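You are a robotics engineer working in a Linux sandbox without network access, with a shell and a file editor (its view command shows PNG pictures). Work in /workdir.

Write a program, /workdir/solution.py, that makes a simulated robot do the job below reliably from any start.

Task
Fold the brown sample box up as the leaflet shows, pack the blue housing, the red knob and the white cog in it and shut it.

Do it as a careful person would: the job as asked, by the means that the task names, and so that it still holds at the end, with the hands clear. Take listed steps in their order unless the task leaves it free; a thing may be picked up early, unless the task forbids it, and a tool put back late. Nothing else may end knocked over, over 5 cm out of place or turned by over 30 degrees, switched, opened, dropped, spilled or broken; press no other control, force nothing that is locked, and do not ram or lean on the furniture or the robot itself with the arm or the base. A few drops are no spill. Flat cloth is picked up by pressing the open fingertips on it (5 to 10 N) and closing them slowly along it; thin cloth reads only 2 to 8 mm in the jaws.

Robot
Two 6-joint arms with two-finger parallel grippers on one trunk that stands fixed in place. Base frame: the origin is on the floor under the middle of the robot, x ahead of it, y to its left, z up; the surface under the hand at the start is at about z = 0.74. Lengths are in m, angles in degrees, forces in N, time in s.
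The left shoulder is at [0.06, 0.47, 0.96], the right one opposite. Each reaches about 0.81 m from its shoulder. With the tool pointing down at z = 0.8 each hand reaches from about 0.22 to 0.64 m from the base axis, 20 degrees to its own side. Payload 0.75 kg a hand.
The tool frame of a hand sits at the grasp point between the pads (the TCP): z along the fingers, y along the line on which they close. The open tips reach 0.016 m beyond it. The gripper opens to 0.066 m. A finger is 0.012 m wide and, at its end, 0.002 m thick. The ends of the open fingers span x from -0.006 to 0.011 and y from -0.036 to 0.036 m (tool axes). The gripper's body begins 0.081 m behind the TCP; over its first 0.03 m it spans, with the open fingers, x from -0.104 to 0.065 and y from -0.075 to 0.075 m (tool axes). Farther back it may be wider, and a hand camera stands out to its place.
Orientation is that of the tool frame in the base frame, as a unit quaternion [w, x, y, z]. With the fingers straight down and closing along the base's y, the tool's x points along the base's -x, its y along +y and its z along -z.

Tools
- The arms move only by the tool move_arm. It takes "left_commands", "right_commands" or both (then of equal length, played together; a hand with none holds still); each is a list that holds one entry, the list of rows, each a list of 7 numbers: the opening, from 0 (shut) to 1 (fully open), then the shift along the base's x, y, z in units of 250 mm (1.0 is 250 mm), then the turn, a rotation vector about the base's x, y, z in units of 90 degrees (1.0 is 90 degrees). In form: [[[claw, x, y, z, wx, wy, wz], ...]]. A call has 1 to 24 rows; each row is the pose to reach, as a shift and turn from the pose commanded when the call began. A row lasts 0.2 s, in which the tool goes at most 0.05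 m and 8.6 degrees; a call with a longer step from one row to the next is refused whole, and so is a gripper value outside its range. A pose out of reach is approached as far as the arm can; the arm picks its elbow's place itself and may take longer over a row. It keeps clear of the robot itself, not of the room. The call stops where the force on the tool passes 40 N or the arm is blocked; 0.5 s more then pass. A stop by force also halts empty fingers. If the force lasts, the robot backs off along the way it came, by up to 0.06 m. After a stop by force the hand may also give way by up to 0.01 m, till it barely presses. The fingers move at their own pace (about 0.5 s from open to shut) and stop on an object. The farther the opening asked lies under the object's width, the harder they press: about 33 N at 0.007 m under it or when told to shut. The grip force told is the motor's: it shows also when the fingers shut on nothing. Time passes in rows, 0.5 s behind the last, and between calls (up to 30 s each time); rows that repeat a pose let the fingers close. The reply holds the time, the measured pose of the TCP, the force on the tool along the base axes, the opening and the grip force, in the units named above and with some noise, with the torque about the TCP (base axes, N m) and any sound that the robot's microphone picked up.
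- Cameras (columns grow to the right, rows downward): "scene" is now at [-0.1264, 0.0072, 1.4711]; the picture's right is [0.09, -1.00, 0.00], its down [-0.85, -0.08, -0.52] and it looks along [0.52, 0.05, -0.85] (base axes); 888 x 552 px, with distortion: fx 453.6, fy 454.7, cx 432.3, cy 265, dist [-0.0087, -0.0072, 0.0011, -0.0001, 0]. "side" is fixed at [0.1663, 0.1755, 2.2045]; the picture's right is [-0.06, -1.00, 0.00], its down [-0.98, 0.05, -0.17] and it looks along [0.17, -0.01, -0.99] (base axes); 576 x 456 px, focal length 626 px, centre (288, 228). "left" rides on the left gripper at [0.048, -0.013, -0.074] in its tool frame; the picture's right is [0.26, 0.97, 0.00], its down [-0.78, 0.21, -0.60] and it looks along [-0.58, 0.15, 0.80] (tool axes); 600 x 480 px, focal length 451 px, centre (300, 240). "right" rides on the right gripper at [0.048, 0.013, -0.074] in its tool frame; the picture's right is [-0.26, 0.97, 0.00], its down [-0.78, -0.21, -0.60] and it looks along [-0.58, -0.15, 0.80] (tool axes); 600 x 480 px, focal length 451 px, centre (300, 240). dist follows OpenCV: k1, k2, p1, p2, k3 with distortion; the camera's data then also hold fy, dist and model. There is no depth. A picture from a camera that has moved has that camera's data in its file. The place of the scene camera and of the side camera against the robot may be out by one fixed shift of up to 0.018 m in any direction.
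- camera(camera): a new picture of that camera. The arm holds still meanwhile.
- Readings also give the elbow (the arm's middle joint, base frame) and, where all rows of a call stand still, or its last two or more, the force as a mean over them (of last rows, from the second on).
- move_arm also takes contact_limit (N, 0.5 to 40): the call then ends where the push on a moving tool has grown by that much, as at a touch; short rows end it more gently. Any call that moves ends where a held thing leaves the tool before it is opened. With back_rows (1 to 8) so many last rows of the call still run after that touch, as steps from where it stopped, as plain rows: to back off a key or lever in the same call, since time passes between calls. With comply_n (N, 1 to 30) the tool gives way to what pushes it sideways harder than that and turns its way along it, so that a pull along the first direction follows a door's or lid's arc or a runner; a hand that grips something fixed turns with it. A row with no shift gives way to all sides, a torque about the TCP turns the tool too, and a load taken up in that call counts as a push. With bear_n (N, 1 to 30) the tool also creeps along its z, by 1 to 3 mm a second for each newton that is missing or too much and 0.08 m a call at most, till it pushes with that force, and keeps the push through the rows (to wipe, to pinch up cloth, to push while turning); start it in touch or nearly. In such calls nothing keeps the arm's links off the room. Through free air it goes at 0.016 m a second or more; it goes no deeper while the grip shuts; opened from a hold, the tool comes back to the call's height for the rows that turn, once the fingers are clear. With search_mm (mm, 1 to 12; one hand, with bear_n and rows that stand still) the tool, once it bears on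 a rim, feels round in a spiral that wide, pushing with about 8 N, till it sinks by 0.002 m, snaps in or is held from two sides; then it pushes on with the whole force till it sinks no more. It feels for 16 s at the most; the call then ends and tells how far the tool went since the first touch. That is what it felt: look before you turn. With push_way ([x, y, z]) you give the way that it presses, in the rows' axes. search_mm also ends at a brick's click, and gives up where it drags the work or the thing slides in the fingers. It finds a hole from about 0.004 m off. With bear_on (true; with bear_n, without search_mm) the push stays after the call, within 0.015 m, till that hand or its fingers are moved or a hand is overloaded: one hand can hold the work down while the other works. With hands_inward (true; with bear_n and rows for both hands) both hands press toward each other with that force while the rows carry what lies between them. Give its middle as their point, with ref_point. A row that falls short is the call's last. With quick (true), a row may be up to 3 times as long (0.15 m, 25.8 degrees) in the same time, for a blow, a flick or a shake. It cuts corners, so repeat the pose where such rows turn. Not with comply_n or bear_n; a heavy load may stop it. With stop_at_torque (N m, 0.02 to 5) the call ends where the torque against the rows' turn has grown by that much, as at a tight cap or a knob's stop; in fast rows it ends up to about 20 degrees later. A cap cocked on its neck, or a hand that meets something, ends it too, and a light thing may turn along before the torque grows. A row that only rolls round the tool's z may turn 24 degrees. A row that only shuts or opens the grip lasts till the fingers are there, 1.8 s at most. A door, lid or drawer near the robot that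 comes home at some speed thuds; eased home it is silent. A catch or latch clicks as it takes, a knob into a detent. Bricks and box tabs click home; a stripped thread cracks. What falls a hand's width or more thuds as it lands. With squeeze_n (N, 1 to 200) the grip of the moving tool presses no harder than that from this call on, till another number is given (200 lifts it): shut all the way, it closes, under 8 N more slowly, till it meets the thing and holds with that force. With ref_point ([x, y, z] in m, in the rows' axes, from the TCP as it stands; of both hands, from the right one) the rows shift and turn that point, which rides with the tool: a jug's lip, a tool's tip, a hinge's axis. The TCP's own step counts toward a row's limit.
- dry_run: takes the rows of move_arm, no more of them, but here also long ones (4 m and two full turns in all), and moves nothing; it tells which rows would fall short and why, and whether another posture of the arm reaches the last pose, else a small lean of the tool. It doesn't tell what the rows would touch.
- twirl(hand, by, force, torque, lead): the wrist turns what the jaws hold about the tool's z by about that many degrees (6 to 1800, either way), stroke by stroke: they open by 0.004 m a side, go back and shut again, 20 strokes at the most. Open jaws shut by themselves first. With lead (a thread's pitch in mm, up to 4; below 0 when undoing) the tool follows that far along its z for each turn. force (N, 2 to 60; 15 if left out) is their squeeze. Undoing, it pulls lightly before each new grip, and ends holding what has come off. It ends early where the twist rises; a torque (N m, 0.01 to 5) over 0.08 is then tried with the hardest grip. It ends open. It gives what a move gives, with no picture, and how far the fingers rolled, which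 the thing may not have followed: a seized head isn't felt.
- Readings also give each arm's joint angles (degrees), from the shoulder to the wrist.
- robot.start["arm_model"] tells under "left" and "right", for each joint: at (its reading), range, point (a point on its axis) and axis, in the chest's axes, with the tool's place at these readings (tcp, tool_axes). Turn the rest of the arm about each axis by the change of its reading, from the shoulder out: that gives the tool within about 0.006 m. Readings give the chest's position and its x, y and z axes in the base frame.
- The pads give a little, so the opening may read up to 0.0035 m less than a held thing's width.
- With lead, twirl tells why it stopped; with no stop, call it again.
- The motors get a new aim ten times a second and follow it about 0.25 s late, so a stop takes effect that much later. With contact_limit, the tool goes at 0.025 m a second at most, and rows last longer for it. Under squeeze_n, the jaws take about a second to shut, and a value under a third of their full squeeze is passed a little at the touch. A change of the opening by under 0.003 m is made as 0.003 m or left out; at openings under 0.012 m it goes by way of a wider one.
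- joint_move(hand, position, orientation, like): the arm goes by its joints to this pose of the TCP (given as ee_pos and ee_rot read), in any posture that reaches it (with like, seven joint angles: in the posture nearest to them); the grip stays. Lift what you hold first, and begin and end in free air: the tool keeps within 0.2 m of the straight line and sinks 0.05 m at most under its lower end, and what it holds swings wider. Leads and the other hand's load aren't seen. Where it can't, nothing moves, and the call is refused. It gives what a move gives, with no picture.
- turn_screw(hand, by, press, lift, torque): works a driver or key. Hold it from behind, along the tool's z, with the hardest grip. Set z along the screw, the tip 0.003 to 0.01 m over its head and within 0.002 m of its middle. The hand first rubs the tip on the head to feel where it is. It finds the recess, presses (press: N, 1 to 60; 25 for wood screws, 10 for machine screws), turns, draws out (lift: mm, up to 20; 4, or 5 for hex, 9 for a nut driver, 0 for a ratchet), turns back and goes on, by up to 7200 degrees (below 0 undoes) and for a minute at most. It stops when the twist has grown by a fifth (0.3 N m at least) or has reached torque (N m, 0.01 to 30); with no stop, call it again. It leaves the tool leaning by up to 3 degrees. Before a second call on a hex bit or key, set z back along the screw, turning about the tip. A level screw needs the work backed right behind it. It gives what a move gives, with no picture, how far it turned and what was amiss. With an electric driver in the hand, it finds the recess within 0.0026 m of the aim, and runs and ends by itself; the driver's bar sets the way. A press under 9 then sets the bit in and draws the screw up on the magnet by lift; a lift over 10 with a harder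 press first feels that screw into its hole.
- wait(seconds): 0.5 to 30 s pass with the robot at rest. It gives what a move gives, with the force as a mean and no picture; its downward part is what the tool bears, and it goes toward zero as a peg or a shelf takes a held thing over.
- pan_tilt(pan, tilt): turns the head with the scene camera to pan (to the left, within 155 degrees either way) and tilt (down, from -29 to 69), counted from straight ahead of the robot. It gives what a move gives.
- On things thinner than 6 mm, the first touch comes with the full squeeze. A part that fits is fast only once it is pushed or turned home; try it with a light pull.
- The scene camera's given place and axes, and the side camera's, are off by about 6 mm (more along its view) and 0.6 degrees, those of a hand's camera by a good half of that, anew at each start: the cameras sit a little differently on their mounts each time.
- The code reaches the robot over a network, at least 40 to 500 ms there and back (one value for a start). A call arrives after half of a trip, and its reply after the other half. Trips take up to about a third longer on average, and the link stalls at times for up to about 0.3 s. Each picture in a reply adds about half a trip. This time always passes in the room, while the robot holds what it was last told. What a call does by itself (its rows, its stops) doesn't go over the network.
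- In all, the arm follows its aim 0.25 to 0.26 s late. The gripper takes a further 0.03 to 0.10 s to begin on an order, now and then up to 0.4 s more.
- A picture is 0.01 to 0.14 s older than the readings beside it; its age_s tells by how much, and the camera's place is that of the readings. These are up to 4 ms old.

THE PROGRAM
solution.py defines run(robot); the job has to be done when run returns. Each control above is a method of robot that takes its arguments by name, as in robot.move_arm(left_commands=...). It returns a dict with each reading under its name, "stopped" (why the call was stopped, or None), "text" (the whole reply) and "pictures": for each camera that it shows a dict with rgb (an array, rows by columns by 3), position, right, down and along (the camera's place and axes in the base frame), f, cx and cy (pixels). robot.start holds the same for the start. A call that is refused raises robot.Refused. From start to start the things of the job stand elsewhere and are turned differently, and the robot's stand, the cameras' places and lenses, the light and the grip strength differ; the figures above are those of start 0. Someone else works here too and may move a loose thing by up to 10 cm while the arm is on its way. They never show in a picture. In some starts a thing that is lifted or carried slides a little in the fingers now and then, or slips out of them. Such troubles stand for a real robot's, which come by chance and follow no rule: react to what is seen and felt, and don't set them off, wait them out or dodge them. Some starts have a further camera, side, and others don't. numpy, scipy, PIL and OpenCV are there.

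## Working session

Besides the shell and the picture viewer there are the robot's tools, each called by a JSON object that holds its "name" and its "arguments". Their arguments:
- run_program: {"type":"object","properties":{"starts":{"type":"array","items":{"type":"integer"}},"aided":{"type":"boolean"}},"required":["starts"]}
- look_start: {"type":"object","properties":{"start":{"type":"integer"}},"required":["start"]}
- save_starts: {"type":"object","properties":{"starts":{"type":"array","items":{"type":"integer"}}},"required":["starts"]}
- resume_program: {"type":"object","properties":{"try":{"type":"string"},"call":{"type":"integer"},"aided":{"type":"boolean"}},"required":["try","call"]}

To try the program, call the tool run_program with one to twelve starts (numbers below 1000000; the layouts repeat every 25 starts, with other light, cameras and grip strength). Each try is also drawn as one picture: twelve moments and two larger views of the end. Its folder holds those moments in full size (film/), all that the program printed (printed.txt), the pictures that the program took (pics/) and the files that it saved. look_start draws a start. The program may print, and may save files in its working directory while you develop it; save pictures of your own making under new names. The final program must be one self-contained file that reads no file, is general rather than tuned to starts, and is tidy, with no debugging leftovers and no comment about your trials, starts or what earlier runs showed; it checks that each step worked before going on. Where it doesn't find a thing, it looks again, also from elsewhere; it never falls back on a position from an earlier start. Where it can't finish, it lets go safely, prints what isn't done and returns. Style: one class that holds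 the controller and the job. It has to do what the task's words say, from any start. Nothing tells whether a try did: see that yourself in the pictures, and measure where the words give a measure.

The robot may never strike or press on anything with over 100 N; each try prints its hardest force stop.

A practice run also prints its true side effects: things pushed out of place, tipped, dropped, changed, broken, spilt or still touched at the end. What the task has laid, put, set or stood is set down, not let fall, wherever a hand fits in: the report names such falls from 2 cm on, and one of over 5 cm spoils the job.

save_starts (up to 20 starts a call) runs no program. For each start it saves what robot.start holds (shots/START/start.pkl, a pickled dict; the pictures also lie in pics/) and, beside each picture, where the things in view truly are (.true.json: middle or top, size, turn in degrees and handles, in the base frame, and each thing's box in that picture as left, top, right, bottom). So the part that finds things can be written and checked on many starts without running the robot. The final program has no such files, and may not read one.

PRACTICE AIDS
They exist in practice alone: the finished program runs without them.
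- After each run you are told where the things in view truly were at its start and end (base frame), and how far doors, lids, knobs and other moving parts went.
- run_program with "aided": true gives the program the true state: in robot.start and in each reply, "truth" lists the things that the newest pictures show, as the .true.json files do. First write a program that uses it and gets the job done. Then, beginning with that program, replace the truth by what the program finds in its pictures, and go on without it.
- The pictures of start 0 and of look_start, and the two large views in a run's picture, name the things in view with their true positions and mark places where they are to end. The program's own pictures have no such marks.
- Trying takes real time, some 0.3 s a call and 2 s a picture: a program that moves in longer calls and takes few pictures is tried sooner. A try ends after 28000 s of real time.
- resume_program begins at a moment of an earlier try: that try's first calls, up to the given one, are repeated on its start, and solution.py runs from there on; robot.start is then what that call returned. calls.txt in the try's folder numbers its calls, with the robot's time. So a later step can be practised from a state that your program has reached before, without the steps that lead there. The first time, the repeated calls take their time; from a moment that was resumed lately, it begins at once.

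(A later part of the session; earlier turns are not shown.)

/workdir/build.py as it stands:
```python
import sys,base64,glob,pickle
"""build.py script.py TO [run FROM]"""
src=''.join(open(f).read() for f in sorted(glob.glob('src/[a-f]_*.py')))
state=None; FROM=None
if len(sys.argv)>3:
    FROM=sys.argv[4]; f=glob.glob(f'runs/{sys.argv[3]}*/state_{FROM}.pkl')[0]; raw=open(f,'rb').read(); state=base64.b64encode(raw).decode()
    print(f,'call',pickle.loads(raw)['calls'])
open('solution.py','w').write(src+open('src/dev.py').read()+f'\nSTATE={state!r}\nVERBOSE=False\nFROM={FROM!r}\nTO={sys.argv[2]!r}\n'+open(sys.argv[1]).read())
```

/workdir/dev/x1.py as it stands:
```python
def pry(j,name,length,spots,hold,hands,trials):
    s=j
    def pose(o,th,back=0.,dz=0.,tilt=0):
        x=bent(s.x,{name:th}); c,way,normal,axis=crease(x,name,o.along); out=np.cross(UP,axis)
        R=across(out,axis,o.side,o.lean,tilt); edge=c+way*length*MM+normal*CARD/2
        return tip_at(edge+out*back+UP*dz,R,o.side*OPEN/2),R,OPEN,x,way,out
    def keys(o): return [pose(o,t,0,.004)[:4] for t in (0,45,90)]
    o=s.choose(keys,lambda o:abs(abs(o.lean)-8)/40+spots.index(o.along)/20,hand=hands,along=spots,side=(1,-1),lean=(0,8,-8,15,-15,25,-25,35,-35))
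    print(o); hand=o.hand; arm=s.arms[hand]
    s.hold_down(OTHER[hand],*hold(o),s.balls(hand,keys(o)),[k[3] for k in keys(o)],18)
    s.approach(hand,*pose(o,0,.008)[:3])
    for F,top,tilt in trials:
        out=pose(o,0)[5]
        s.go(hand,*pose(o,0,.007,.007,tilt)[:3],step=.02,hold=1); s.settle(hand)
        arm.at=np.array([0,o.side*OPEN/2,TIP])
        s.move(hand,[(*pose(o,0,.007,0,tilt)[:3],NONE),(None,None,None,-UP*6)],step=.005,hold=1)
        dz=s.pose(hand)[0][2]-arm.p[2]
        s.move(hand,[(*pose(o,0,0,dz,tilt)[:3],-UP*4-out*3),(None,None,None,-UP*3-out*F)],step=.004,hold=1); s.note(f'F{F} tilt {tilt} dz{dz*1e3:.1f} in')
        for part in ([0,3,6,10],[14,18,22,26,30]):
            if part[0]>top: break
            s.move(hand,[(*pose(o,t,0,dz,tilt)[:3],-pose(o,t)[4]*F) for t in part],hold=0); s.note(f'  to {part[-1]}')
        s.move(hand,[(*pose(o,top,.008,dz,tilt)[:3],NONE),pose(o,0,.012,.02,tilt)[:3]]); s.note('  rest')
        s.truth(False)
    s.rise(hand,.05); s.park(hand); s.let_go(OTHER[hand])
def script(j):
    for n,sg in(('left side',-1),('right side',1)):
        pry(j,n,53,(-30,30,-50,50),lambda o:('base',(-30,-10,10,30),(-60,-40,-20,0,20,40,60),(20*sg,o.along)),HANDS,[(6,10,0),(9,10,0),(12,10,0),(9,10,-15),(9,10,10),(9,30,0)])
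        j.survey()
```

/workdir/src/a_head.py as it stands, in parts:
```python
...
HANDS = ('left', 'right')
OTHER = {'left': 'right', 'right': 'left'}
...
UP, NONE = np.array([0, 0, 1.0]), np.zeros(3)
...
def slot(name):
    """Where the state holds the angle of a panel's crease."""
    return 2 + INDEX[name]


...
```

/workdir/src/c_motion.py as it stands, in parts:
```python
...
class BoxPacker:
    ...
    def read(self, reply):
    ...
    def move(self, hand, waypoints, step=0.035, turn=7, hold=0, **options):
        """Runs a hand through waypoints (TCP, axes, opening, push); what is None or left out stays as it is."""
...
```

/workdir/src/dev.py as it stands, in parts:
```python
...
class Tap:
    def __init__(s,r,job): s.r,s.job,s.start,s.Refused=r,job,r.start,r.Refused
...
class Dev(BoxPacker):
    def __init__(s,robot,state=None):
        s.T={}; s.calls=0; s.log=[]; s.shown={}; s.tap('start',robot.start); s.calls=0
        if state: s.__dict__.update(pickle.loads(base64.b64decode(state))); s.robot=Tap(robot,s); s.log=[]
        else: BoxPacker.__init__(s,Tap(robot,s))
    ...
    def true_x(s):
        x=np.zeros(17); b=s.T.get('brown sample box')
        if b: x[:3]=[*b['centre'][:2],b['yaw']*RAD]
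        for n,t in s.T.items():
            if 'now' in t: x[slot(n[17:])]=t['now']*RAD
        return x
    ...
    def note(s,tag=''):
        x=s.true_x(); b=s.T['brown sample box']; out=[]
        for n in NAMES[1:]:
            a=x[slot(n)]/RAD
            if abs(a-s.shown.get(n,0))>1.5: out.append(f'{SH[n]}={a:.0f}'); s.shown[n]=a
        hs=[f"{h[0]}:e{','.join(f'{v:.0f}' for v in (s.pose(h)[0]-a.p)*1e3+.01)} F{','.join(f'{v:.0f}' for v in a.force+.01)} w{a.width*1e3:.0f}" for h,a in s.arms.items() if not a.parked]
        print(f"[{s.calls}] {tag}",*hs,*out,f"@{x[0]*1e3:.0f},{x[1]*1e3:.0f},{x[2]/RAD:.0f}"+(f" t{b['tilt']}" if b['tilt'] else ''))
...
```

{"name": "resume_program", "arguments": {"try": "027_start4", "call": 43, "aided": true}}

```text
start 4: the program ran to its end; ended at 138 s after 41 calls; force stops 1, the hardest at 47 N; side effects: sample box is still touched; picture: runs/028_start4/film.png
truly, at the start (base frame, m): brown sample box middle [0.435, -0.02, 0.741], turned -2.0 degrees; blue housing middle [0.62, 0.39, 0.75], turned 100.0 degrees; brown sample box inside top [0.435, -0.019, 0.743], turned -2.0 degrees; red knob middle [0.516, -0.27, 0.75], turned -91.0 degrees; white cog middle [0.295, -0.218, 0.75], turned -129.0 degrees; brown sample box left back ear middle [0.321, 0.091, 0.741], turned to 0.0 degrees (shut 90.0, open 0.0); brown sample box left lid wing middle [0.335, 0.198, 0.741], turned to 0.0 degrees (shut 90.0, open 0.0); brown sample box back wall middle [0.438, 0.088, 0.741], turned to -0.0 degrees (shut 90.0, open 0.0); brown sample box left side middle [0.317, -0.016, 0.741], turned to 0.0 degrees (shut 90.0, open 0.0); brown sample box lid middle [0.442, 0.191, 0.741], turned to 0.0 degrees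 (shut 90.0, open 0.0); brown sample box left front ear middle [0.313, -0.124, 0.741], turned to -0.0 degrees (shut 90.0, open 0.0); brown sample box front wall middle [0.431, -0.129, 0.741], turned to -0.0 degrees (shut 90.0, open 0.0); brown sample box wall top middle [0.43, -0.158, 0.741], turned to -0.0 degrees (shut 90.0, open 0.0); brown sample box inner wall middle [0.429, -0.188, 0.741], turned to -0.0 degrees (shut 90.0, open 0.0); brown sample box lid flap middle [0.446, 0.289, 0.741], turned to 0.0 degrees (shut 90.0, open 0.0); brown sample box right back ear middle [0.556, 0.083, 0.741], turned to 0.0 degrees (shut 90.0, open 0.0)
truly, at the end (base frame, m): brown sample box middle [0.435, -0.02, 0.741], turned -2.0 degrees; blue housing middle [0.62, 0.39, 0.75], turned 100.0 degrees; brown sample box inside top [0.435, -0.019, 0.743], turned -2.0 degrees; red knob middle [0.562, -0.378, 0.75], turned -60.0 degrees; white cog middle [0.499, -0.439, 0.75], turned -128.0 degrees; brown sample box left side middle [0.317, -0.016, 0.742], turned to 0.2 degrees (shut 90.0, open 0.0); brown sample box back wall middle [0.439, 0.088, 0.742], turned to 0.0 degrees (shut 90.0, open 0.0); brown sample box left front ear middle [0.313, -0.123, 0.742], turned to 0.0 degrees (shut 90.0, open 0.0); brown sample box right side middle [0.553, -0.025, 0.742], turned to 0.0 degrees (shut 90.0, open 0.0); brown sample box right back ear middle [0.557, 0.083, 0.742], turned to 0.0 degrees (shut 90.0, open 0.0); brown sample box left back ear middle [0.321, 0.091, 0.742], turned to 0.0 degrees (shut 90.0, open 0.0); brown sample box front wall middle [0.431, -0.129, 0.742], turned to 0.0 degrees (shut 90.0, open 0.0); brown sample box wall top middle [0.43, -0.159, 0.742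], turned to -0.0 degrees (shut 90.0, open 0.0); brown sample box right front ear middle [0.549, -0.132, 0.742], turned to -0.0 degrees (shut 90.0, open 0.0); brown sample box lid middle [0.443, 0.191, 0.742], turned to -0.0 degrees (shut 90.0, open 0.0); brown sample box inner wall middle [0.429, -0.188, 0.742], turned to -0.0 degrees (shut 90.0, open 0.0)
truly, parts that move: brown sample box left back ear turns from 90 (shut) to 0 (open) degrees: 0 at the start, 0 to 0 on the way, 0 at the end; brown sample box left lid wing turns from 90 (shut) to 0 (open) degrees: 0 at the start, 0 to 0 on the way, 0 at the end; brown sample box back wall turns from 90 (shut) to 0 (open) degrees: -0 at the start, -0 to -0 on the way, 0 at the end; brown sample box left side turns from 90 (shut) to 0 (open) degrees: 0 at the start, 0 to 7.3 on the way, 0.2 at the end; brown sample box lid turns from 90 (shut) to 0 (open) degrees: 0 at the start, 0 to 0 on the way, -0 at the end; brown sample box left front ear turns from 90 (shut) to 0 (open) degrees: -0 at the start, -0 to -0 on the way, 0 at the end; brown sample box front wall turns from 90 (shut) to 0 (open) degrees: -0 at the start, -0 to -0 on the way, 0 at the end; brown sample box wall top turns from 90 (shut) to 0 (open) degrees: -0 at the start, -0 to -0 on the way, -0 at the end
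namespace(hand='right', along=-30, side=1, lean=8, cost=np.float64(0.043371327517720715))
[59] F6 tilt 0 dz1.6 in l:e-2,-0,-2 F-10,9,24 w0 r:e11,-4,-0 F-8,-9,4 w66 @435,-20,-2
[60]   to 10 l:e-2,-0,-2 F-9,9,22 w0 r:e16,-5,1 F1,1,-7 w66 @435,-20,-2
[61]   rest l:e-2,-0,-2 F-8,9,23 w0 r:e-1,1,0 F6,10,-7 w66 @435,-20,-2
[65] F9 tilt 0 dz1.3 in l:e-2,-0,-2 F-9,10,22 w0 r:e20,-10,-0 F-8,-8,4 w66 @435,-20,-2
[66]   to 10 l:e-2,-0,-2 F-8,9,23 w0 r:e28,-13,2 F-0,3,-6 w66 @435,-20,-2
[67]   rest l:e-2,-0,-2 F-8,8,23 w0 r:e2,-3,-1 F6,11,-7 w66 @435,-20,-2
[71] F12 tilt 0 dz1.3 in l:e-2,-0,-2 F-8,7,22 w0 r:e32,-18,1 F-6,-8,2 w66 @435,-21,-2
[72]   to 10 l:e-2,-0,-2 F-7,7,22 w0 r:e34,-14,4 F1,3,-7 w66 @435,-21,-2
[73]   rest l:e-2,-0,-2 F-7,7,23 w0 r:e-1,2,-0 F6,13,-6 w66 @435,-21,-2
[78] F9 tilt -15 dz-0.7 in l:e-2,-0,-2 F-6,6,21 w0 r:e-1,-1,-0 F-12,-9,10 w66 @435,-21,-2
[79]   to 10 l:e-2,-0,-2 F-6,6,22 w0 r:e1,-1,-2 F-4,7,-10 w66 ls=7 @435,-21,-2
[80]   rest l:e-2,-0,-2 F-5,7,21 w0 r:e-2,-1,0 F6,11,-7 w66 ls=0 @435,-21,-2
RuntimeError('the right hand was stopped: stopped in row 3 (right hand): the force on the tool passed its limit at 47 N (the readings are from after the stop); the commanded pose is now the measured one') [('run', 1045), ('script', 1079), ('pry', 1068), ('move', 452)]
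[84] fail l:e-2,-0,-2 F-2,3,5 w0 r:e0,0,0 F-3,-4,3 w66 @435,-20,-2
```

```bash
cd /workdir && sed -i 's/\[(6,10,0),(9,10,0),(12,10,0),(9,10,-15),(9,10,10),(9,30,0)\]/[(6,10,-10),(9,10,-10),(12,10,-10),(6,10,-30),(9,10,-30),(9,30,-15),(9,30,-15)]/' dev/x1.py && sed -i 's/    def keys(o): return \[pose(o,t,0,.004)\[:4\] for t in (0,45,90)\]/    def keys(o): return [pose(o,t,0,.004,tl)[:4] for t,tl in ((0,-30),(45,-15),(90,0))]/' dev/x1.py && python3 - <<'EOF'
s=open('/workdir/src/dev.py').read()
s=s.replace("""w{a.width*1e3:.0f}" for h,a in s.arms.items() if not a.parked]""","""w{a.width*1e3:.0f}" for h,a in s.arms.items() if not a.parked and h not in s.quiet]""").replace("    def __init__(s,robot,state=None):","    quiet=()\n    def __init__(s,robot,state=None):")
open('/workdir/src/dev.py','w').write(s)
s=open('/workdir/dev/x1.py').read()
s=s.replace("    for F,top,tilt in trials:","    s.quiet=(OTHER[hand],)\n    for F,top,tilt in trials:")
open('/workdir/dev/x1.py','w').write(s)
EOF
python3 build.py dev/x1.py x 027 first
```

```text
runs/027_start4/state_first.pkl call 43
```

{"name": "resume_program", "arguments": {"try": "027_start4", "call": 43, "aided": true}}

```text
start 4: the program ran to its end; ended at 222 s after 97 calls; force stops 0; side effects: sample box is still touched; picture: runs/029_start4/film.png
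truly, at the start (base frame, m): brown sample box middle [0.435, -0.02, 0.741], turned -2.0 degrees; blue housing middle [0.62, 0.39, 0.75], turned 100.0 degrees; brown sample box inside top [0.435, -0.019, 0.743], turned -2.0 degrees; red knob middle [0.516, -0.27, 0.75], turned -91.0 degrees; white cog middle [0.295, -0.218, 0.75], turned -129.0 degrees; brown sample box left back ear middle [0.321, 0.091, 0.741], turned to 0.0 degrees (shut 90.0, open 0.0); brown sample box left lid wing middle [0.335, 0.198, 0.741], turned to 0.0 degrees (shut 90.0, open 0.0); brown sample box back wall middle [0.438, 0.088, 0.741], turned to -0.0 degrees (shut 90.0, open 0.0); brown sample box left side middle [0.317, -0.016, 0.741], turned to 0.0 degrees (shut 90.0, open 0.0); brown sample box lid middle [0.442, 0.191, 0.741], turned to 0.0 degrees (shut 90.0, open 0.0); brown sample box left front ear middle [0.313, -0.124, 0.741], turned to -0.0 degrees (shut 90.0, open 0.0); brown sample box front wall middle [0.431, -0.129, 0.741], turned to -0.0 degrees (shut 90.0, open 0.0); brown sample box wall top middle [0.43, -0.158, 0.741], turned to -0.0 degrees (shut 90.0, open 0.0); brown sample box inner wall middle [0.429, -0.188, 0.741], turned to -0.0 degrees (shut 90.0, open 0.0); brown sample box lid flap middle [0.446, 0.289, 0.741], turned to 0.0 degrees (shut 90.0, open 0.0); brown sample box right back ear middle [0.556, 0.083, 0.741], turned to 0.0 degrees (shut 90.0, open 0.0)
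truly, at the end (base frame, m): brown sample box middle [0.437, -0.021, 0.741], turned -2.0 degrees; blue housing middle [0.62, 0.39, 0.75], turned 100.0 degrees; brown sample box inside top [0.437, -0.019, 0.743], turned -2.0 degrees; red knob middle [0.562, -0.378, 0.75], turned -60.0 degrees; white cog middle [0.499, -0.439, 0.75], turned -128.0 degrees; brown sample box right side middle [0.555, -0.025, 0.742], turned to 0.0 degrees (shut 90.0, open 0.0); brown sample box right front ear middle [0.552, -0.132, 0.742], turned to 0.0 degrees (shut 90.0, open 0.0); brown sample box front wall middle [0.434, -0.129, 0.742], turned to 0.0 degrees (shut 90.0, open 0.0); brown sample box left side middle [0.319, -0.017, 0.741], turned to 0.0 degrees (shut 90.0, open 0.0); brown sample box back wall middle [0.44, 0.087, 0.741], turned to 0.0 degrees (shut 90.0, open 0.0); brown sample box wall top middle [0.433, -0.159, 0.742], turned to -0.0 degrees (shut 90.0, open 0.0); brown sample box left front ear middle [0.316, -0.125, 0.742], turned to 0.0 degrees (shut 90.0, open 0.0); brown sample box inner wall middle [0.432, -0.189, 0.742], turned to -0.0 degrees (shut 90.0, open 0.0); brown sample box left back ear middle [0.322, 0.09, 0.742], turned to 0.0 degrees (shut 90.0, open 0.0); brown sample box right back ear middle [0.558, 0.083, 0.742], turned to 0.0 degrees (shut 90.0, open 0.0); leaflet middle [0.758, -0.053, 0.873], turned -90.0 degrees
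truly, parts that move: brown sample box left back ear turns from 90 (shut) to 0 (open) degrees: 0 at the start, 0 to 0 on the way, 0 at the end; brown sample box left lid wing turns from 90 (shut) to 0 (open) degrees: 0 at the start, 0 to 0 on the way, 0 at the end; brown sample box back wall turns from 90 (shut) to 0 (open) degrees: -0 at the start, -0 to -0 on the way, 0 at the end; brown sample box left side turns from 90 (shut) to 0 (open) degrees: 0 at the start, 0 to 8.4 on the way, 0 at the end; brown sample box lid turns from 90 (shut) to 0 (open) degrees: 0 at the start, 0 to 0 on the way, -0 at the end; brown sample box left front ear turns from 90 (shut) to 0 (open) degrees: -0 at the start, -0 to -0 on the way, 0 at the end; brown sample box front wall turns from 90 (shut) to 0 (open) degrees: -0 at the start, -0 to -0 on the way, 0 at the end; brown sample box wall top turns from 90 (shut) to 0 (open) degrees: -0 at the start, -0 to -0 on the way, -0 at the end
namespace(hand='right', along=-30, side=1, lean=8, cost=np.float64(0.043371327517720715))
[59] F6 tilt -10 dz-1.3 in r:e-3,2,-0 F-8,-3,10 w65 @435,-20,-2
[60]   to 10 r:e-0,2,-3 F-4,4,-9 w65 ls=7 @435,-20,-2
[61]   rest r:e-2,1,0 F5,11,-7 w64 ls=0 @435,-20,-2
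[65] F9 tilt -10 dz-1.2 in r:e0,-1,-0 F-11,-5,9 w65 @435,-20,-2
[66]   to 10 r:e0,-1,-4 F-4,10,-11 w66 ls=6 @435,-20,-2
[67]   rest r:e3,-3,-2 F5,9,-6 w64 ls=0 @435,-21,-2
[72] F12 tilt -10 dz-1.0 in r:e0,-2,-0 F-15,-10,6 w66 @435,-21,-2
[73]   to 10 r:e1,-1,-3 F-7,5,-10 w66 ls=7 @435,-21,-2
[74]   rest r:e-1,2,1 F5,11,-7 w64 ls=0 @436,-21,-2
[79] F6 tilt -30 dz0.3 in r:e-4,3,0 F-10,-8,14 w66 @436,-21,-2
[80]   to 10 r:e15,-7,2 F1,2,-6 w66 @436,-21,-2
[81]   rest r:e-2,-0,0 F3,11,-7 w66 @436,-21,-2
[86] F9 tilt -30 dz0.2 in r:e-0,-1,0 F-12,-7,9 w66 @436,-21,-2
[87]   to 10 r:e1,-1,-2 F-7,3,-10 w66 ls=8 @436,-21,-2
[88]   rest r:e-1,1,1 F5,10,-8 w66 ls=0 @436,-21,-2
[92] F9 tilt -15 dz-0.4 in r:e2,-2,-0 F-11,-6,4 w66 @436,-21,-2
[93]   to 10 r:e2,-1,-3 F-7,2,-9 w66 ls=7 @436,-21,-2
[94]   to 30 r:e23,-12,-1 F1,-0,-8 w66 ls=0 @436,-21,-2
[95]   rest r:e1,0,-0 F2,4,1 w66 @436,-21,-2
[100] F9 tilt -15 dz-0.5 in r:e2,-0,-0 F-12,-10,7 w66 @437,-21,-2
[101]   to 10 r:e2,-0,-2 F-7,4,-10 w66 ls=8 @437,-21,-2
[102]   to 30 r:e23,-13,-0 F0,1,-8 w66 ls=-0 @437,-21,-2
[103]   rest r:e2,-2,-2 F2,4,1 w66 @437,-21,-2
    right alon=-50 side=1 lean=-35 cost=34.6 0s
namespace(hand='right', along=-50, side=1, lean=-35, cost=np.float64(34.6402635788471))
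[123] F6 tilt -10 dz-5.0 in r:e1,1,0 F16,4,-2 w66 @437,-21,-2
[124]   to 10 r:e-0,2,-3 F25,12,-9 w66 rs=5 @437,-21,-2
[125]   rest r:e2,3,9 F-5,-3,-3 w66 rs=0 @437,-21,-2
[130] F9 tilt -10 dz-4.8 in r:e-1,-3,1 F0,-4,-2 w66 @437,-21,-2
[131]   to 10 r:e-1,-3,-3 F27,11,-9 w66 rs=7 @437,-21,-2
[132]   rest r:e5,1,15 F-11,-6,-1 w66 rs=-0 @437,-21,-2
[137] F12 tilt -10 dz-4.9 in r:e-1,-1,1 F26,7,-2 w66 @437,-21,-2
[138]   to 10 r:e-1,-1,-3 F19,4,-6 w66 rs=6 @437,-21,-2
[139]   rest r:e1,6,9 F-8,-4,-1 w66 rs=0 @437,-21,-2
RuntimeError('the right hand was stopped: out of reach') [('script', 1081), ('pry', 1068), ('go', 455), ('move', 452)]
[140] fail r:e0,0,0 F-20,-10,4 w66 @437,-21,-2
```

```bash
cd /workdir && python3 - <<'EOF'
s=open('/workdir/dev/x1.py').read()
a=s.index("        for part in ([0,3,6,10]"); b=s.index("        s.move(hand,[(*pose(o,top,.008")
s=s[:a]+"""        z0=s.pose(hand)[0][2]; line=''
        for part in parts:
            s.move(hand,[(*pose(o,t,0,dz,tilt)[:3],-pose(o,t)[4]*F) for t in part],hold=0); th=s.true_x()[slot(name)]
            line+=f' {part[-1]}:{(s.pose(hand)[0][2]-z0)*1e3:.1f}/{length*np.sin(th):.1f}'
            if (s.pose(hand)[0]-arm.p)@out<-.008: break
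        print(line); top=part[-1]
"""+s[b:]
s=s.replace("for F,top,tilt in trials","for F,parts,tilt in trials")
a=s.index("def script")
s=s[:a]+"""def script(j):
    n,sg='left side',-1
    pry(j,n,53,(-30,30,-50,50),lambda o:('base',(-30,-10,10,30),(-60,-40,-20,0,20,40,60),(20*sg,o.along)),HANDS,
      [(9,[[0,3,6],[6],[6],[6],[8],[8],[10],[10],[10],[12],[12],[14],[16]],-10),(12,[[0,3,6],[6],[6],[6],[8],[8],[10],[10],[10],[12],[12],[14],[16]],-6),(9,[[3,6,10,14,18,22,26,30]],-10),(9,[[8,18,30]],-10),(9,[[8,18,30]],-10)])
"""
open('/workdir/dev/x1.py','w').write(s)
EOF
python3 build.py dev/x1.py x 027 first
```

```text
runs/027_start4/state_first.pkl call 43
```

{"name": "resume_program", "arguments": {"try": "027_start4", "call": 43, "aided": true}}

```text
start 4: the program ran to its end; ended at 172 s after 73 calls; force stops 0; side effects: none; picture: runs/030_start4/film.png
truly, at the start (base frame, m): brown sample box middle [0.435, -0.02, 0.741], turned -2.0 degrees; blue housing middle [0.62, 0.39, 0.75], turned 100.0 degrees; brown sample box inside top [0.435, -0.019, 0.743], turned -2.0 degrees; red knob middle [0.516, -0.27, 0.75], turned -91.0 degrees; white cog middle [0.295, -0.218, 0.75], turned -129.0 degrees; brown sample box left back ear middle [0.321, 0.091, 0.741], turned to 0.0 degrees (shut 90.0, open 0.0); brown sample box left lid wing middle [0.335, 0.198, 0.741], turned to 0.0 degrees (shut 90.0, open 0.0); brown sample box back wall middle [0.438, 0.088, 0.741], turned to -0.0 degrees (shut 90.0, open 0.0); brown sample box left side middle [0.317, -0.016, 0.741], turned to 0.0 degrees (shut 90.0, open 0.0); brown sample box lid middle [0.442, 0.191, 0.741], turned to 0.0 degrees (shut 90.0, open 0.0); brown sample box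 left front ear middle [0.313, -0.124, 0.741], turned to -0.0 degrees (shut 90.0, open 0.0); brown sample box front wall middle [0.431, -0.129, 0.741], turned to -0.0 degrees (shut 90.0, open 0.0); brown sample box wall top middle [0.43, -0.158, 0.741], turned to -0.0 degrees (shut 90.0, open 0.0); brown sample box inner wall middle [0.429, -0.188, 0.741], turned to -0.0 degrees (shut 90.0, open 0.0); brown sample box lid flap middle [0.446, 0.289, 0.741], turned to 0.0 degrees (shut 90.0, open 0.0); brown sample box right back ear middle [0.556, 0.083, 0.741], turned to 0.0 degrees (shut 90.0, open 0.0)
truly, at the end (base frame, m): brown sample box middle [0.437, -0.02, 0.742], turned -1.0 degrees; blue housing middle [0.62, 0.39, 0.75], turned 100.0 degrees; brown sample box inside top [0.437, -0.019, 0.743], turned -1.0 degrees; red knob middle [0.562, -0.378, 0.75], turned -60.0 degrees; white cog middle [0.499, -0.439, 0.75], turned -128.0 degrees; brown sample box back wall middle [0.44, 0.088, 0.742], turned to 0.0 degrees (shut 90.0, open 0.0); brown sample box right side middle [0.555, -0.023, 0.742], turned to 0.0 degrees (shut 90.0, open 0.0); brown sample box right back ear middle [0.558, 0.084, 0.742], turned to 0.0 degrees (shut 90.0, open 0.0); brown sample box left side middle [0.319, -0.017, 0.742], turned to 0.0 degrees (shut 90.0, open 0.0); brown sample box front wall middle [0.434, -0.129, 0.742], turned to 0.0 degrees (shut 90.0, open 0.0); brown sample box left back ear middle [0.322, 0.09, 0.742], turned to 0.0 degrees (shut 90.0, open 0.0); brown sample box wall top middle [0.434, -0.158, 0.742], turned to -0.0 degrees (shut 90.0, open 0.0); brown sample box right front ear middle [0.552, -0.131, 0.742], turned to 0.0 degrees (shut 90.0, open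 0.0); brown sample box lid middle [0.443, 0.191, 0.742], turned to -0.0 degrees (shut 90.0, open 0.0); brown sample box left front ear middle [0.316, -0.125, 0.742], turned to 0.0 degrees (shut 90.0, open 0.0); brown sample box inner wall middle [0.433, -0.188, 0.742], turned to -0.0 degrees (shut 90.0, open 0.0)
truly, parts that move: brown sample box left back ear turns from 90 (shut) to 0 (open) degrees: 0 at the start, 0 to 0 on the way, 0 at the end; brown sample box left lid wing turns from 90 (shut) to 0 (open) degrees: 0 at the start, 0 to 0 on the way, 0 at the end; brown sample box back wall turns from 90 (shut) to 0 (open) degrees: -0 at the start, -0 to -0 on the way, 0 at the end; brown sample box left side turns from 90 (shut) to 0 (open) degrees: 0 at the start, 0 to 12.1 on the way, 0 at the end; brown sample box lid turns from 90 (shut) to 0 (open) degrees: 0 at the start, 0 to 0 on the way, -0 at the end; brown sample box left front ear turns from 90 (shut) to 0 (open) degrees: -0 at the start, -0 to -0 on the way, 0 at the end; brown sample box front wall turns from 90 (shut) to 0 (open) degrees: -0 at the start, -0 to -0 on the way, 0 at the end; brown sample box wall top turns from 90 (shut) to 0 (open) degrees: -0 at the start, -0 to -0 on the way, -0 at the end
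namespace(hand='right', along=-30, side=1, lean=8, cost=np.float64(0.043371327517720715))
[59] F9 tilt -10 dz-1.3 in r:e-0,1,-0 F-13,-9,5 w65 @435,-20,-2
 6:3.8/3.8 6:3.8/3.8 6:3.8/3.8 6:3.8/3.8 8:4.7/4.7 8:4.7/4.7 10:6.0/5.8 10:6.1/5.8 10:6.1/5.9 12:6.9/6.8 12:6.9/6.8 14:8.5/8.6 16:9.4/9.4
[73]   rest r:e2,1,-1 F6,10,-6 w64 @436,-20,-2
[78] F12 tilt -6 dz-1.5 in r:e1,-4,-0 F-15,-8,10 w66 @436,-20,-2
 6:3.1/3.1 6:3.4/3.5 6:3.4/3.5 6:3.5/3.5 8:5.2/5.4 8:5.3/5.4 10:7.6/7.6 10:7.8/7.7 10:7.8/7.7 12:8.9/9.0 12:8.9/9.0 14:9.4/9.6 16:11.1/11.1
[92]   rest r:e-4,-2,2 F6,10,-6 w64 @437,-20,-2
[97] F9 tilt -10 dz-0.9 in r:e2,-1,-0 F-8,-2,5 w65 @437,-20,-2
 30:25.9/0.1
[99]   rest r:e3,1,0 F6,11,-5 w64 @437,-20,-2
[104] F9 tilt -10 dz-1.2 in r:e3,-1,-0 F-13,-7,8 w66 @437,-20,-2
 30:24.1/0.0
[106]   rest r:e4,-0,-1 F6,12,-6 w64 @437,-20,-2
[111] F9 tilt -10 dz-1.4 in r:e2,-1,0 F-11,-6,5 w65 @437,-20,-1
 30:25.0/-0.0
[113]   rest r:e1,1,1 F6,12,-6 w64 @437,-20,-1
```

```bash
cd /workdir && python3 - <<'EOF'
s=open('/workdir/dev/x1.py').read()
s=s.replace("line+=f' {part[-1]}:{(s.pose(hand)[0][2]-z0)*1e3:.1f}/{length*np.sin(th):.1f}'","line+=f' {part[-1]}:{(s.pose(hand)[0][2]-z0)*1e3:.1f}/{length*np.sin(th):.1f}(y{(s.pose(hand)[0]-arm.p)[1]*1e3:.1f})'")
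a=s.index("      [(9,")
s=s[:a]+"""      [(9,[[0,3,6]]+[[t] for t in range(9,40,3)],-10),(12,[list(range(0,20)),list(range(20,40))],-6),(12,[list(range(0,20)),list(range(20,40))],-6)])
"""
open('/workdir/dev/x1.py','w').write(s)
EOF
python3 build.py dev/x1.py x 027 first
```

```text
runs/027_start4/state_first.pkl call 43
```

{"name": "resume_program", "arguments": {"try": "027_start4", "call": 43, "aided": true}}

```text
start 4: the program ran to its end; ended at 148 s after 41 calls; force stops 0; side effects: none; picture: runs/031_start4/film.png
truly, at the start (base frame, m): brown sample box middle [0.435, -0.02, 0.741], turned -2.0 degrees; blue housing middle [0.62, 0.39, 0.75], turned 100.0 degrees; brown sample box inside top [0.435, -0.019, 0.743], turned -2.0 degrees; red knob middle [0.516, -0.27, 0.75], turned -91.0 degrees; white cog middle [0.295, -0.218, 0.75], turned -129.0 degrees; brown sample box left back ear middle [0.321, 0.091, 0.741], turned to 0.0 degrees (shut 90.0, open 0.0); brown sample box left lid wing middle [0.335, 0.198, 0.741], turned to 0.0 degrees (shut 90.0, open 0.0); brown sample box back wall middle [0.438, 0.088, 0.741], turned to -0.0 degrees (shut 90.0, open 0.0); brown sample box left side middle [0.317, -0.016, 0.741], turned to 0.0 degrees (shut 90.0, open 0.0); brown sample box lid middle [0.442, 0.191, 0.741], turned to 0.0 degrees (shut 90.0, open 0.0); brown sample box left front ear middle [0.313, -0.124, 0.741], turned to -0.0 degrees (shut 90.0, open 0.0); brown sample box front wall middle [0.431, -0.129, 0.741], turned to -0.0 degrees (shut 90.0, open 0.0); brown sample box wall top middle [0.43, -0.158, 0.741], turned to -0.0 degrees (shut 90.0, open 0.0); brown sample box inner wall middle [0.429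, -0.188, 0.741], turned to -0.0 degrees (shut 90.0, open 0.0); brown sample box lid flap middle [0.446, 0.289, 0.741], turned to 0.0 degrees (shut 90.0, open 0.0); brown sample box right back ear middle [0.556, 0.083, 0.741], turned to 0.0 degrees (shut 90.0, open 0.0)
truly, at the end (base frame, m): brown sample box middle [0.438, -0.02, 0.742], turned -1.0 degrees; blue housing middle [0.62, 0.39, 0.75], turned 100.0 degrees; brown sample box inside top [0.438, -0.019, 0.743], turned -1.0 degrees; red knob middle [0.562, -0.378, 0.75], turned -60.0 degrees; white cog middle [0.499, -0.439, 0.75], turned -128.0 degrees; brown sample box back wall middle [0.44, 0.088, 0.742], turned to 0.0 degrees (shut 90.0, open 0.0); brown sample box right side middle [0.556, -0.023, 0.742], turned to 0.0 degrees (shut 90.0, open 0.0); brown sample box right back ear middle [0.558, 0.085, 0.742], turned to 0.0 degrees (shut 90.0, open 0.0); brown sample box left side middle [0.32, -0.018, 0.742], turned to 0.1 degrees (shut 90.0, open 0.0); brown sample box front wall middle [0.436, -0.129, 0.742], turned to 0.0 degrees (shut 90.0, open 0.0); brown sample box left back ear middle [0.322, 0.09, 0.742], turned to 0.0 degrees (shut 90.0, open 0.0); brown sample box wall top middle [0.435, -0.159, 0.742], turned to -0.0 degrees (shut 90.0, open 0.0); brown sample box right front ear middle [0.554, -0.13, 0.742], turned to 0.0 degrees (shut 90.0, open 0.0); brown sample box lid middle [0.442, 0.191, 0.742], turned to -0.0 degrees (shut 90.0, open 0.0); brown sample box left front ear middle [0.318, -0.125, 0.742], turned to 0.0 degrees (shut 90.0, open 0.0); brown sample box inner wall middle [0.435, -0.188, 0.742], turned to -0.0 degrees (shut 90.0, open 0.0)
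truly, parts that move: brown sample box left back ear turns from 90 (shut) to 0 (open) degrees: 0 at the start, 0 to 0 on the way, 0 at the end; brown sample box left lid wing turns from 90 (shut) to 0 (open) degrees: 0 at the start, 0 to 0 on the way, 0 at the end; brown sample box back wall turns from 90 (shut) to 0 (open) degrees: -0 at the start, -0 to -0 on the way, 0 at the end; brown sample box left side turns from 90 (shut) to 0 (open) degrees: 0 at the start, 0 to 12.4 on the way, 0.1 at the end; brown sample box lid turns from 90 (shut) to 0 (open) degrees: 0 at the start, 0 to 0 on the way, -0 at the end; brown sample box left front ear turns from 90 (shut) to 0 (open) degrees: -0 at the start, -0 to -0 on the way, 0 at the end; brown sample box front wall turns from 90 (shut) to 0 (open) degrees: -0 at the start, -0 to -0 on the way, 0 at the end; brown sample box wall top turns from 90 (shut) to 0 (open) degrees: -0 at the start, -0 to -0 on the way, -0 at the end
namespace(hand='right', along=-30, side=1, lean=8, cost=np.float64(0.043371327517720715))
[59] F9 tilt -10 dz-1.3 in r:e-0,1,-0 F-13,-9,5 w65 @435,-20,-2
 6:3.8/3.8(y0.9) 9:5.8/5.7(y0.6) 12:7.7/7.7(y0.5) 15:8.8/8.8(y0.7) 18:12.6/0.0(y-0.2) 21:18.1/0.0(y-10.1)
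[66]   rest r:e2,1,0 F5,12,-5 w64 @435,-20,-2
[71] F12 tilt -6 dz-1.7 in r:e1,-3,-0 F-15,-10,3 w65 @436,-20,-2
 19:11.7/11.4(y-3.4) 39:28.4/0.0(y-15.2)
[74]   rest r:e-3,1,-2 F2,3,3 w64 @437,-20,-2
[79] F12 tilt -6 dz-1.4 in r:e3,-2,-0 F-14,-7,6 w66 @438,-20,-1
 19:19.5/0.1(y-19.3)
[81]   rest r:e-1,-3,-0 F6,10,-7 w64 @438,-20,-1
```

```bash
cd /workdir && python3 - <<'EOF'
s=open('/workdir/dev/x1.py').read()
s=s.replace("(y{(s.pose(hand)[0]-arm.p)[1]*1e3:.1f})'","(e{(s.pose(hand)[0]-arm.p)[0]*1e3:.0f},{(s.pose(hand)[0]-arm.p)[1]*1e3:.0f} F{arm.force[0]:.0f},{arm.force[1]:.0f},{arm.force[2]:.0f})'")
s=s.replace("for k in keys(o)],18)","for k in keys(o)],26)")
a=s.index("      [(9,")
s=s[:a]+"""      [(0,[[0,3,6]]+[[t] for t in range(10,22,4)],-8),(16,[[0,3,6]]+[[t] for t in range(10,44,4)],-8),(20,[[0,3,6]]+[[t] for t in range(10,44,4)],-8)])
"""
s=s.replace("s.move(hand,[(*pose(o,0,0,dz,tilt)[:3],-UP*4-out*3),","s.move(hand,[(*pose(o,0,0 if F else .007,dz,tilt)[:3],-UP*4-out*min(F,3)),").replace("(*pose(o,t,0,dz,tilt)[:3],-pose(o,t)[4]*F)","(*pose(o,t,0 if F else .007,dz,tilt)[:3],-pose(o,t)[4]*F)")
open('/workdir/dev/x1.py','w').write(s)
EOF
python3 build.py dev/x1.py x 027 first
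```

```text
runs/027_start4/state_first.pkl call 43
```

{"name": "resume_program", "arguments": {"try": "027_start4", "call": 43, "aided": true}}

```text
start 4: the program ran to its end; ended at 151 s after 55 calls; force stops 0; side effects: none; picture: runs/032_start4/film.png
truly, at the start (base frame, m): brown sample box middle [0.435, -0.02, 0.741], turned -2.0 degrees; blue housing middle [0.62, 0.39, 0.75], turned 100.0 degrees; brown sample box inside top [0.435, -0.019, 0.743], turned -2.0 degrees; red knob middle [0.516, -0.27, 0.75], turned -91.0 degrees; white cog middle [0.295, -0.218, 0.75], turned -129.0 degrees; brown sample box left back ear middle [0.321, 0.091, 0.741], turned to 0.0 degrees (shut 90.0, open 0.0); brown sample box left lid wing middle [0.335, 0.198, 0.741], turned to 0.0 degrees (shut 90.0, open 0.0); brown sample box back wall middle [0.438, 0.088, 0.741], turned to -0.0 degrees (shut 90.0, open 0.0); brown sample box left side middle [0.317, -0.016, 0.741], turned to 0.0 degrees (shut 90.0, open 0.0); brown sample box lid middle [0.442, 0.191, 0.741], turned to 0.0 degrees (shut 90.0, open 0.0); brown sample box left front ear middle [0.313, -0.124, 0.741], turned to -0.0 degrees (shut 90.0, open 0.0); brown sample box front wall middle [0.431, -0.129, 0.741], turned to -0.0 degrees (shut 90.0, open 0.0); brown sample box wall top middle [0.43, -0.158, 0.741], turned to -0.0 degrees (shut 90.0, open 0.0); brown sample box inner wall middle [0.429, -0.188, 0.741], turned to -0.0 degrees (shut 90.0, open 0.0); brown sample box lid flap middle [0.446, 0.289, 0.741], turned to 0.0 degrees (shut 90.0, open 0.0); brown sample box right back ear middle [0.556, 0.083, 0.741], turned to 0.0 degrees (shut 90.0, open 0.0)
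truly, at the end (base frame, m): brown sample box middle [0.437, -0.02, 0.742], turned -1.0 degrees; blue housing middle [0.62, 0.39, 0.75], turned 100.0 degrees; brown sample box inside top [0.437, -0.018, 0.743], turned -1.0 degrees; red knob middle [0.562, -0.378, 0.75], turned -60.0 degrees; white cog middle [0.499, -0.439, 0.75], turned -128.0 degrees; brown sample box back wall middle [0.439, 0.088, 0.742], turned to 0.0 degrees (shut 90.0, open 0.0); brown sample box right side middle [0.555, -0.023, 0.742], turned to 0.0 degrees (shut 90.0, open 0.0); brown sample box left side middle [0.319, -0.017, 0.748], turned to 14.2 degrees (shut 90.0, open 0.0); brown sample box right back ear middle [0.557, 0.085, 0.742], turned to 0.0 degrees (shut 90.0, open 0.0); brown sample box front wall middle [0.434, -0.128, 0.742], turned to 0.0 degrees (shut 90.0, open 0.0); brown sample box left back ear middle [0.322, 0.09, 0.748], turned to 0.0 degrees (shut 90.0, open 0.0); brown sample box wall top middle [0.433, -0.158, 0.742], turned to -0.0 degrees (shut 90.0, open 0.0); brown sample box right front ear middle [0.552, -0.13, 0.742], turned to 0.0 degrees (shut 90.0, open 0.0); brown sample box lid middle [0.442, 0.191, 0.742], turned to -0.0 degrees (shut 90.0, open 0.0); brown sample box left front ear middle [0.317, -0.125, 0.748], turned to 0.1 degrees (shut 90.0, open 0.0); brown sample box inner wall middle [0.432, -0.187, 0.742], turned to -0.0 degrees (shut 90.0, open 0.0)
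truly, parts that move: brown sample box left back ear turns from 90 (shut) to 0 (open) degrees: 0 at the start, 0 to 0 on the way, 0 at the end; brown sample box left lid wing turns from 90 (shut) to 0 (open) degrees: 0 at the start, 0 to 0 on the way, 0 at the end; brown sample box back wall turns from 90 (shut) to 0 (open) degrees: -0 at the start, -0 to -0 on the way, 0 at the end; brown sample box left side turns from 90 (shut) to 0 (open) degrees: 0 at the start, 0 to 36.9 on the way, 14.2 at the end; brown sample box lid turns from 90 (shut) to 0 (open) degrees: 0 at the start, 0 to 0 on the way, -0 at the end; brown sample box left front ear turns from 90 (shut) to 0 (open) degrees: -0 at the start, -0 to 0.1 on the way, 0.1 at the end; brown sample box front wall turns from 90 (shut) to 0 (open) degrees: -0 at the start, -0 to -0 on the way, 0 at the end; brown sample box wall top turns from 90 (shut) to 0 (open) degrees: -0 at the start, -0 to -0 on the way, -0 at the end
namespace(hand='right', along=-30, side=1, lean=8, cost=np.float64(0.043371327517720715))
[60] F0 tilt -8 dz-1.4 in r:e-2,-1,0 F-5,-7,11 w64 @435,-20,-2
 6:6.1/0.0(e-2,-1 F3,7,-7) 10:8.4/0.0(e-2,-2 F-0,-0,-8) 14:12.7/0.0(e-1,1 F1,1,-7) 18:16.4/0.0(e-1,3 F-1,1,-7)
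[65]   rest r:e-1,0,-0 F6,11,-5 w64 @435,-20,-2
[70] F16 tilt -8 dz-1.9 in r:e1,-6,0 F-20,-10,13 w66 @435,-20,-2
 6:2.5/2.6(e1,-6 F-11,2,-10) 10:4.2/4.4(e0,-6 F-9,5,-9) 14:7.2/7.4(e-0,-6 F-11,3,-9) 18:8.8/9.1(e-1,-6 F-11,3,-9) 22:10.4/10.7(e-1,-6 F-11,4,-9) 26:12.1/12.5(e-2,-6 F-11,3,-10) 30:14.8/14.9(e-3,-6 F-10,6,-11) 34:20.8/2.2(e8,-11 F-2,4,-6)
[79]   rest r:e-0,-3,-2 F2,5,1 w64 ls=2 @435,-20,-2
[84] F20 tilt -8 dz-1.4 in r:e1,-1,0 F-25,-13,7 w66 @435,-20,-2
 6:2.8/5.0(e2,-1 F-13,7,-9) 10:5.2/7.6(e2,-1 F-13,7,-9) 14:10.5/12.7(e2,-1 F-15,3,-7) 18:13.5/15.6(e2,-1 F-10,10,-8) 22:15.3/17.7(e2,-1 F-11,9,-8) 26:19.3/21.6(e2,-1 F-13,6,-7) 30:22.2/24.3(e1,-2 F-10,8,-6) 34:24.5/26.7(e1,-1 F-9,8,-6) 38:26.5/29.0(e-0,-2 F-11,6,-5) 42:28.6/31.8(e-0,-2 F-9,7,-4)
[95]   rest r:e-2,1,-2 F1,1,5 w64 ls=14 @437,-20,-1
```

```bash
cd /workdir && python3 - <<'EOF'
s=open('/workdir/dev/x1.py').read()
s=s.replace("(*pose(o,t,0 if F else .007,dz,tilt)[:3],-pose(o,t)[4]*F)","(*pose(o,t,0,dz,tilt+k*t)[:3],-out*F+UP*min(t/5,2))").replace("for F,parts,tilt in trials","for F,parts,tilt,k in trials")
s=s.replace("pose(o,top,.008,dz,tilt)","pose(o,top,.008,dz,tilt+k*top)")
a=s.index("      [(0,")
s=s[:a]+"""      [(9,[[0,3,6]]+[[t] for t in range(10,44,4)],-5,.8),(14,[[0,3,6]]+[[t] for t in range(10,44,4)],-5,.8)])
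"""
open('/workdir/dev/x1.py','w').write(s)
EOF
python3 build.py dev/x1.py x 027 first
```

```text
runs/027_start4/state_first.pkl call 43
```

{"name": "resume_program", "arguments": {"try": "027_start4", "call": 43, "aided": true}}

```text
start 4: the program ran to its end; ended at 133 s after 38 calls; force stops 0; side effects: none; picture: runs/033_start4/film.png
truly, at the start (base frame, m): brown sample box middle [0.435, -0.02, 0.741], turned -2.0 degrees; blue housing middle [0.62, 0.39, 0.75], turned 100.0 degrees; brown sample box inside top [0.435, -0.019, 0.743], turned -2.0 degrees; red knob middle [0.516, -0.27, 0.75], turned -91.0 degrees; white cog middle [0.295, -0.218, 0.75], turned -129.0 degrees; brown sample box left back ear middle [0.321, 0.091, 0.741], turned to 0.0 degrees (shut 90.0, open 0.0); brown sample box left lid wing middle [0.335, 0.198, 0.741], turned to 0.0 degrees (shut 90.0, open 0.0); brown sample box back wall middle [0.438, 0.088, 0.741], turned to -0.0 degrees (shut 90.0, open 0.0); brown sample box left side middle [0.317, -0.016, 0.741], turned to 0.0 degrees (shut 90.0, open 0.0); brown sample box lid middle [0.442, 0.191, 0.741], turned to 0.0 degrees (shut 90.0, open 0.0); brown sample box left front ear middle [0.313, -0.124, 0.741], turned to -0.0 degrees (shut 90.0, open 0.0); brown sample box front wall middle [0.431, -0.129, 0.741], turned to -0.0 degrees (shut 90.0, open 0.0); brown sample box wall top middle [0.43, -0.158, 0.741], turned to -0.0 degrees (shut 90.0, open 0.0); brown sample box inner wall middle [0.429, -0.188, 0.741], turned to -0.0 degrees (shut 90.0, open 0.0); brown sample box lid flap middle [0.446, 0.289, 0.741], turned to 0.0 degrees (shut 90.0, open 0.0); brown sample box right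 back ear middle [0.556, 0.083, 0.741], turned to 0.0 degrees (shut 90.0, open 0.0)
truly, at the end (base frame, m): brown sample box middle [0.436, -0.02, 0.742], turned -2.0 degrees; blue housing middle [0.62, 0.39, 0.75], turned 100.0 degrees; brown sample box inside top [0.436, -0.018, 0.743], turned -2.0 degrees; red knob middle [0.562, -0.378, 0.75], turned -60.0 degrees; white cog middle [0.499, -0.439, 0.75], turned -128.0 degrees; brown sample box back wall middle [0.439, 0.088, 0.742], turned to 0.0 degrees (shut 90.0, open 0.0); brown sample box right side middle [0.554, -0.024, 0.742], turned to 0.0 degrees (shut 90.0, open 0.0); brown sample box left side middle [0.318, -0.016, 0.748], turned to 13.2 degrees (shut 90.0, open 0.0); brown sample box right back ear middle [0.557, 0.083, 0.742], turned to 0.0 degrees (shut 90.0, open 0.0); brown sample box front wall middle [0.432, -0.128, 0.742], turned to 0.0 degrees (shut 90.0, open 0.0); brown sample box left back ear middle [0.322, 0.092, 0.748], turned to 0.0 degrees (shut 90.0, open 0.0); brown sample box wall top middle [0.431, -0.158, 0.742], turned to -0.0 degrees (shut 90.0, open 0.0); brown sample box right front ear middle [0.55, -0.132, 0.742], turned to 0.0 degrees (shut 90.0, open 0.0); brown sample box lid middle [0.443, 0.191, 0.742], turned to -0.0 degrees (shut 90.0, open 0.0); brown sample box left front ear middle [0.315, -0.123, 0.748], turned to 0.0 degrees (shut 90.0, open 0.0); brown sample box inner wall middle [0.43, -0.188, 0.741], turned to -0.0 degrees (shut 90.0, open 0.0)
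truly, parts that move: brown sample box left back ear turns from 90 (shut) to 0 (open) degrees: 0 at the start, 0 to 0 on the way, 0 at the end; brown sample box left lid wing turns from 90 (shut) to 0 (open) degrees: 0 at the start, 0 to 0 on the way, 0 at the end; brown sample box back wall turns from 90 (shut) to 0 (open) degrees: -0 at the start, -0 to -0 on the way, 0 at the end; brown sample box left side turns from 90 (shut) to 0 (open) degrees: 0 at the start, 0 to 37 on the way, 13.2 at the end; brown sample box lid turns from 90 (shut) to 0 (open) degrees: 0 at the start, 0 to 0 on the way, -0 at the end; brown sample box left front ear turns from 90 (shut) to 0 (open) degrees: -0 at the start, -0 to -0 on the way, 0 at the end; brown sample box front wall turns from 90 (shut) to 0 (open) degrees: -0 at the start, -0 to -0 on the way, 0 at the end; brown sample box wall top turns from 90 (shut) to 0 (open) degrees: -0 at the start, -0 to -0 on the way, -0 at the end
namespace(hand='right', along=-30, side=1, lean=8, cost=np.float64(0.043371327517720715))
[60] F9 tilt -5 dz-1.6 in r:e0,-2,0 F-15,-12,10 w65 @435,-20,-2
 6:3.3/6.1(e0,-3 F-15,-12,2) 10:4.9/9.6(e0,-2 F-17,-13,2) 14:11.1/0.0(e25,-10 F-7,-9,3)
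[64]   rest r:e0,1,0 F7,12,-6 w64 @435,-20,-2
[69] F14 tilt -5 dz-1.7 in r:e0,-1,-0 F-19,-10,10 w66 @435,-20,-2
 6:2.2/4.8(e1,-1 F-21,-13,2) 10:5.0/9.6(e1,-1 F-20,-12,2) 14:6.5/13.3(e1,-1 F-21,-12,2) 18:7.6/16.6(e1,-2 F-23,-14,3) 22:11.4/22.4(e2,-2 F-22,-14,5) 26:12.9/26.0(e3,-2 F-23,-14,5) 30:16.6/31.9(e5,-2 F-22,-16,7) 34:19.3/12.1(e46,-23 F-10,-10,4)
[78]   rest r:e-1,0,-3 F7,12,-6 w64 ls=13 @436,-20,-2
```

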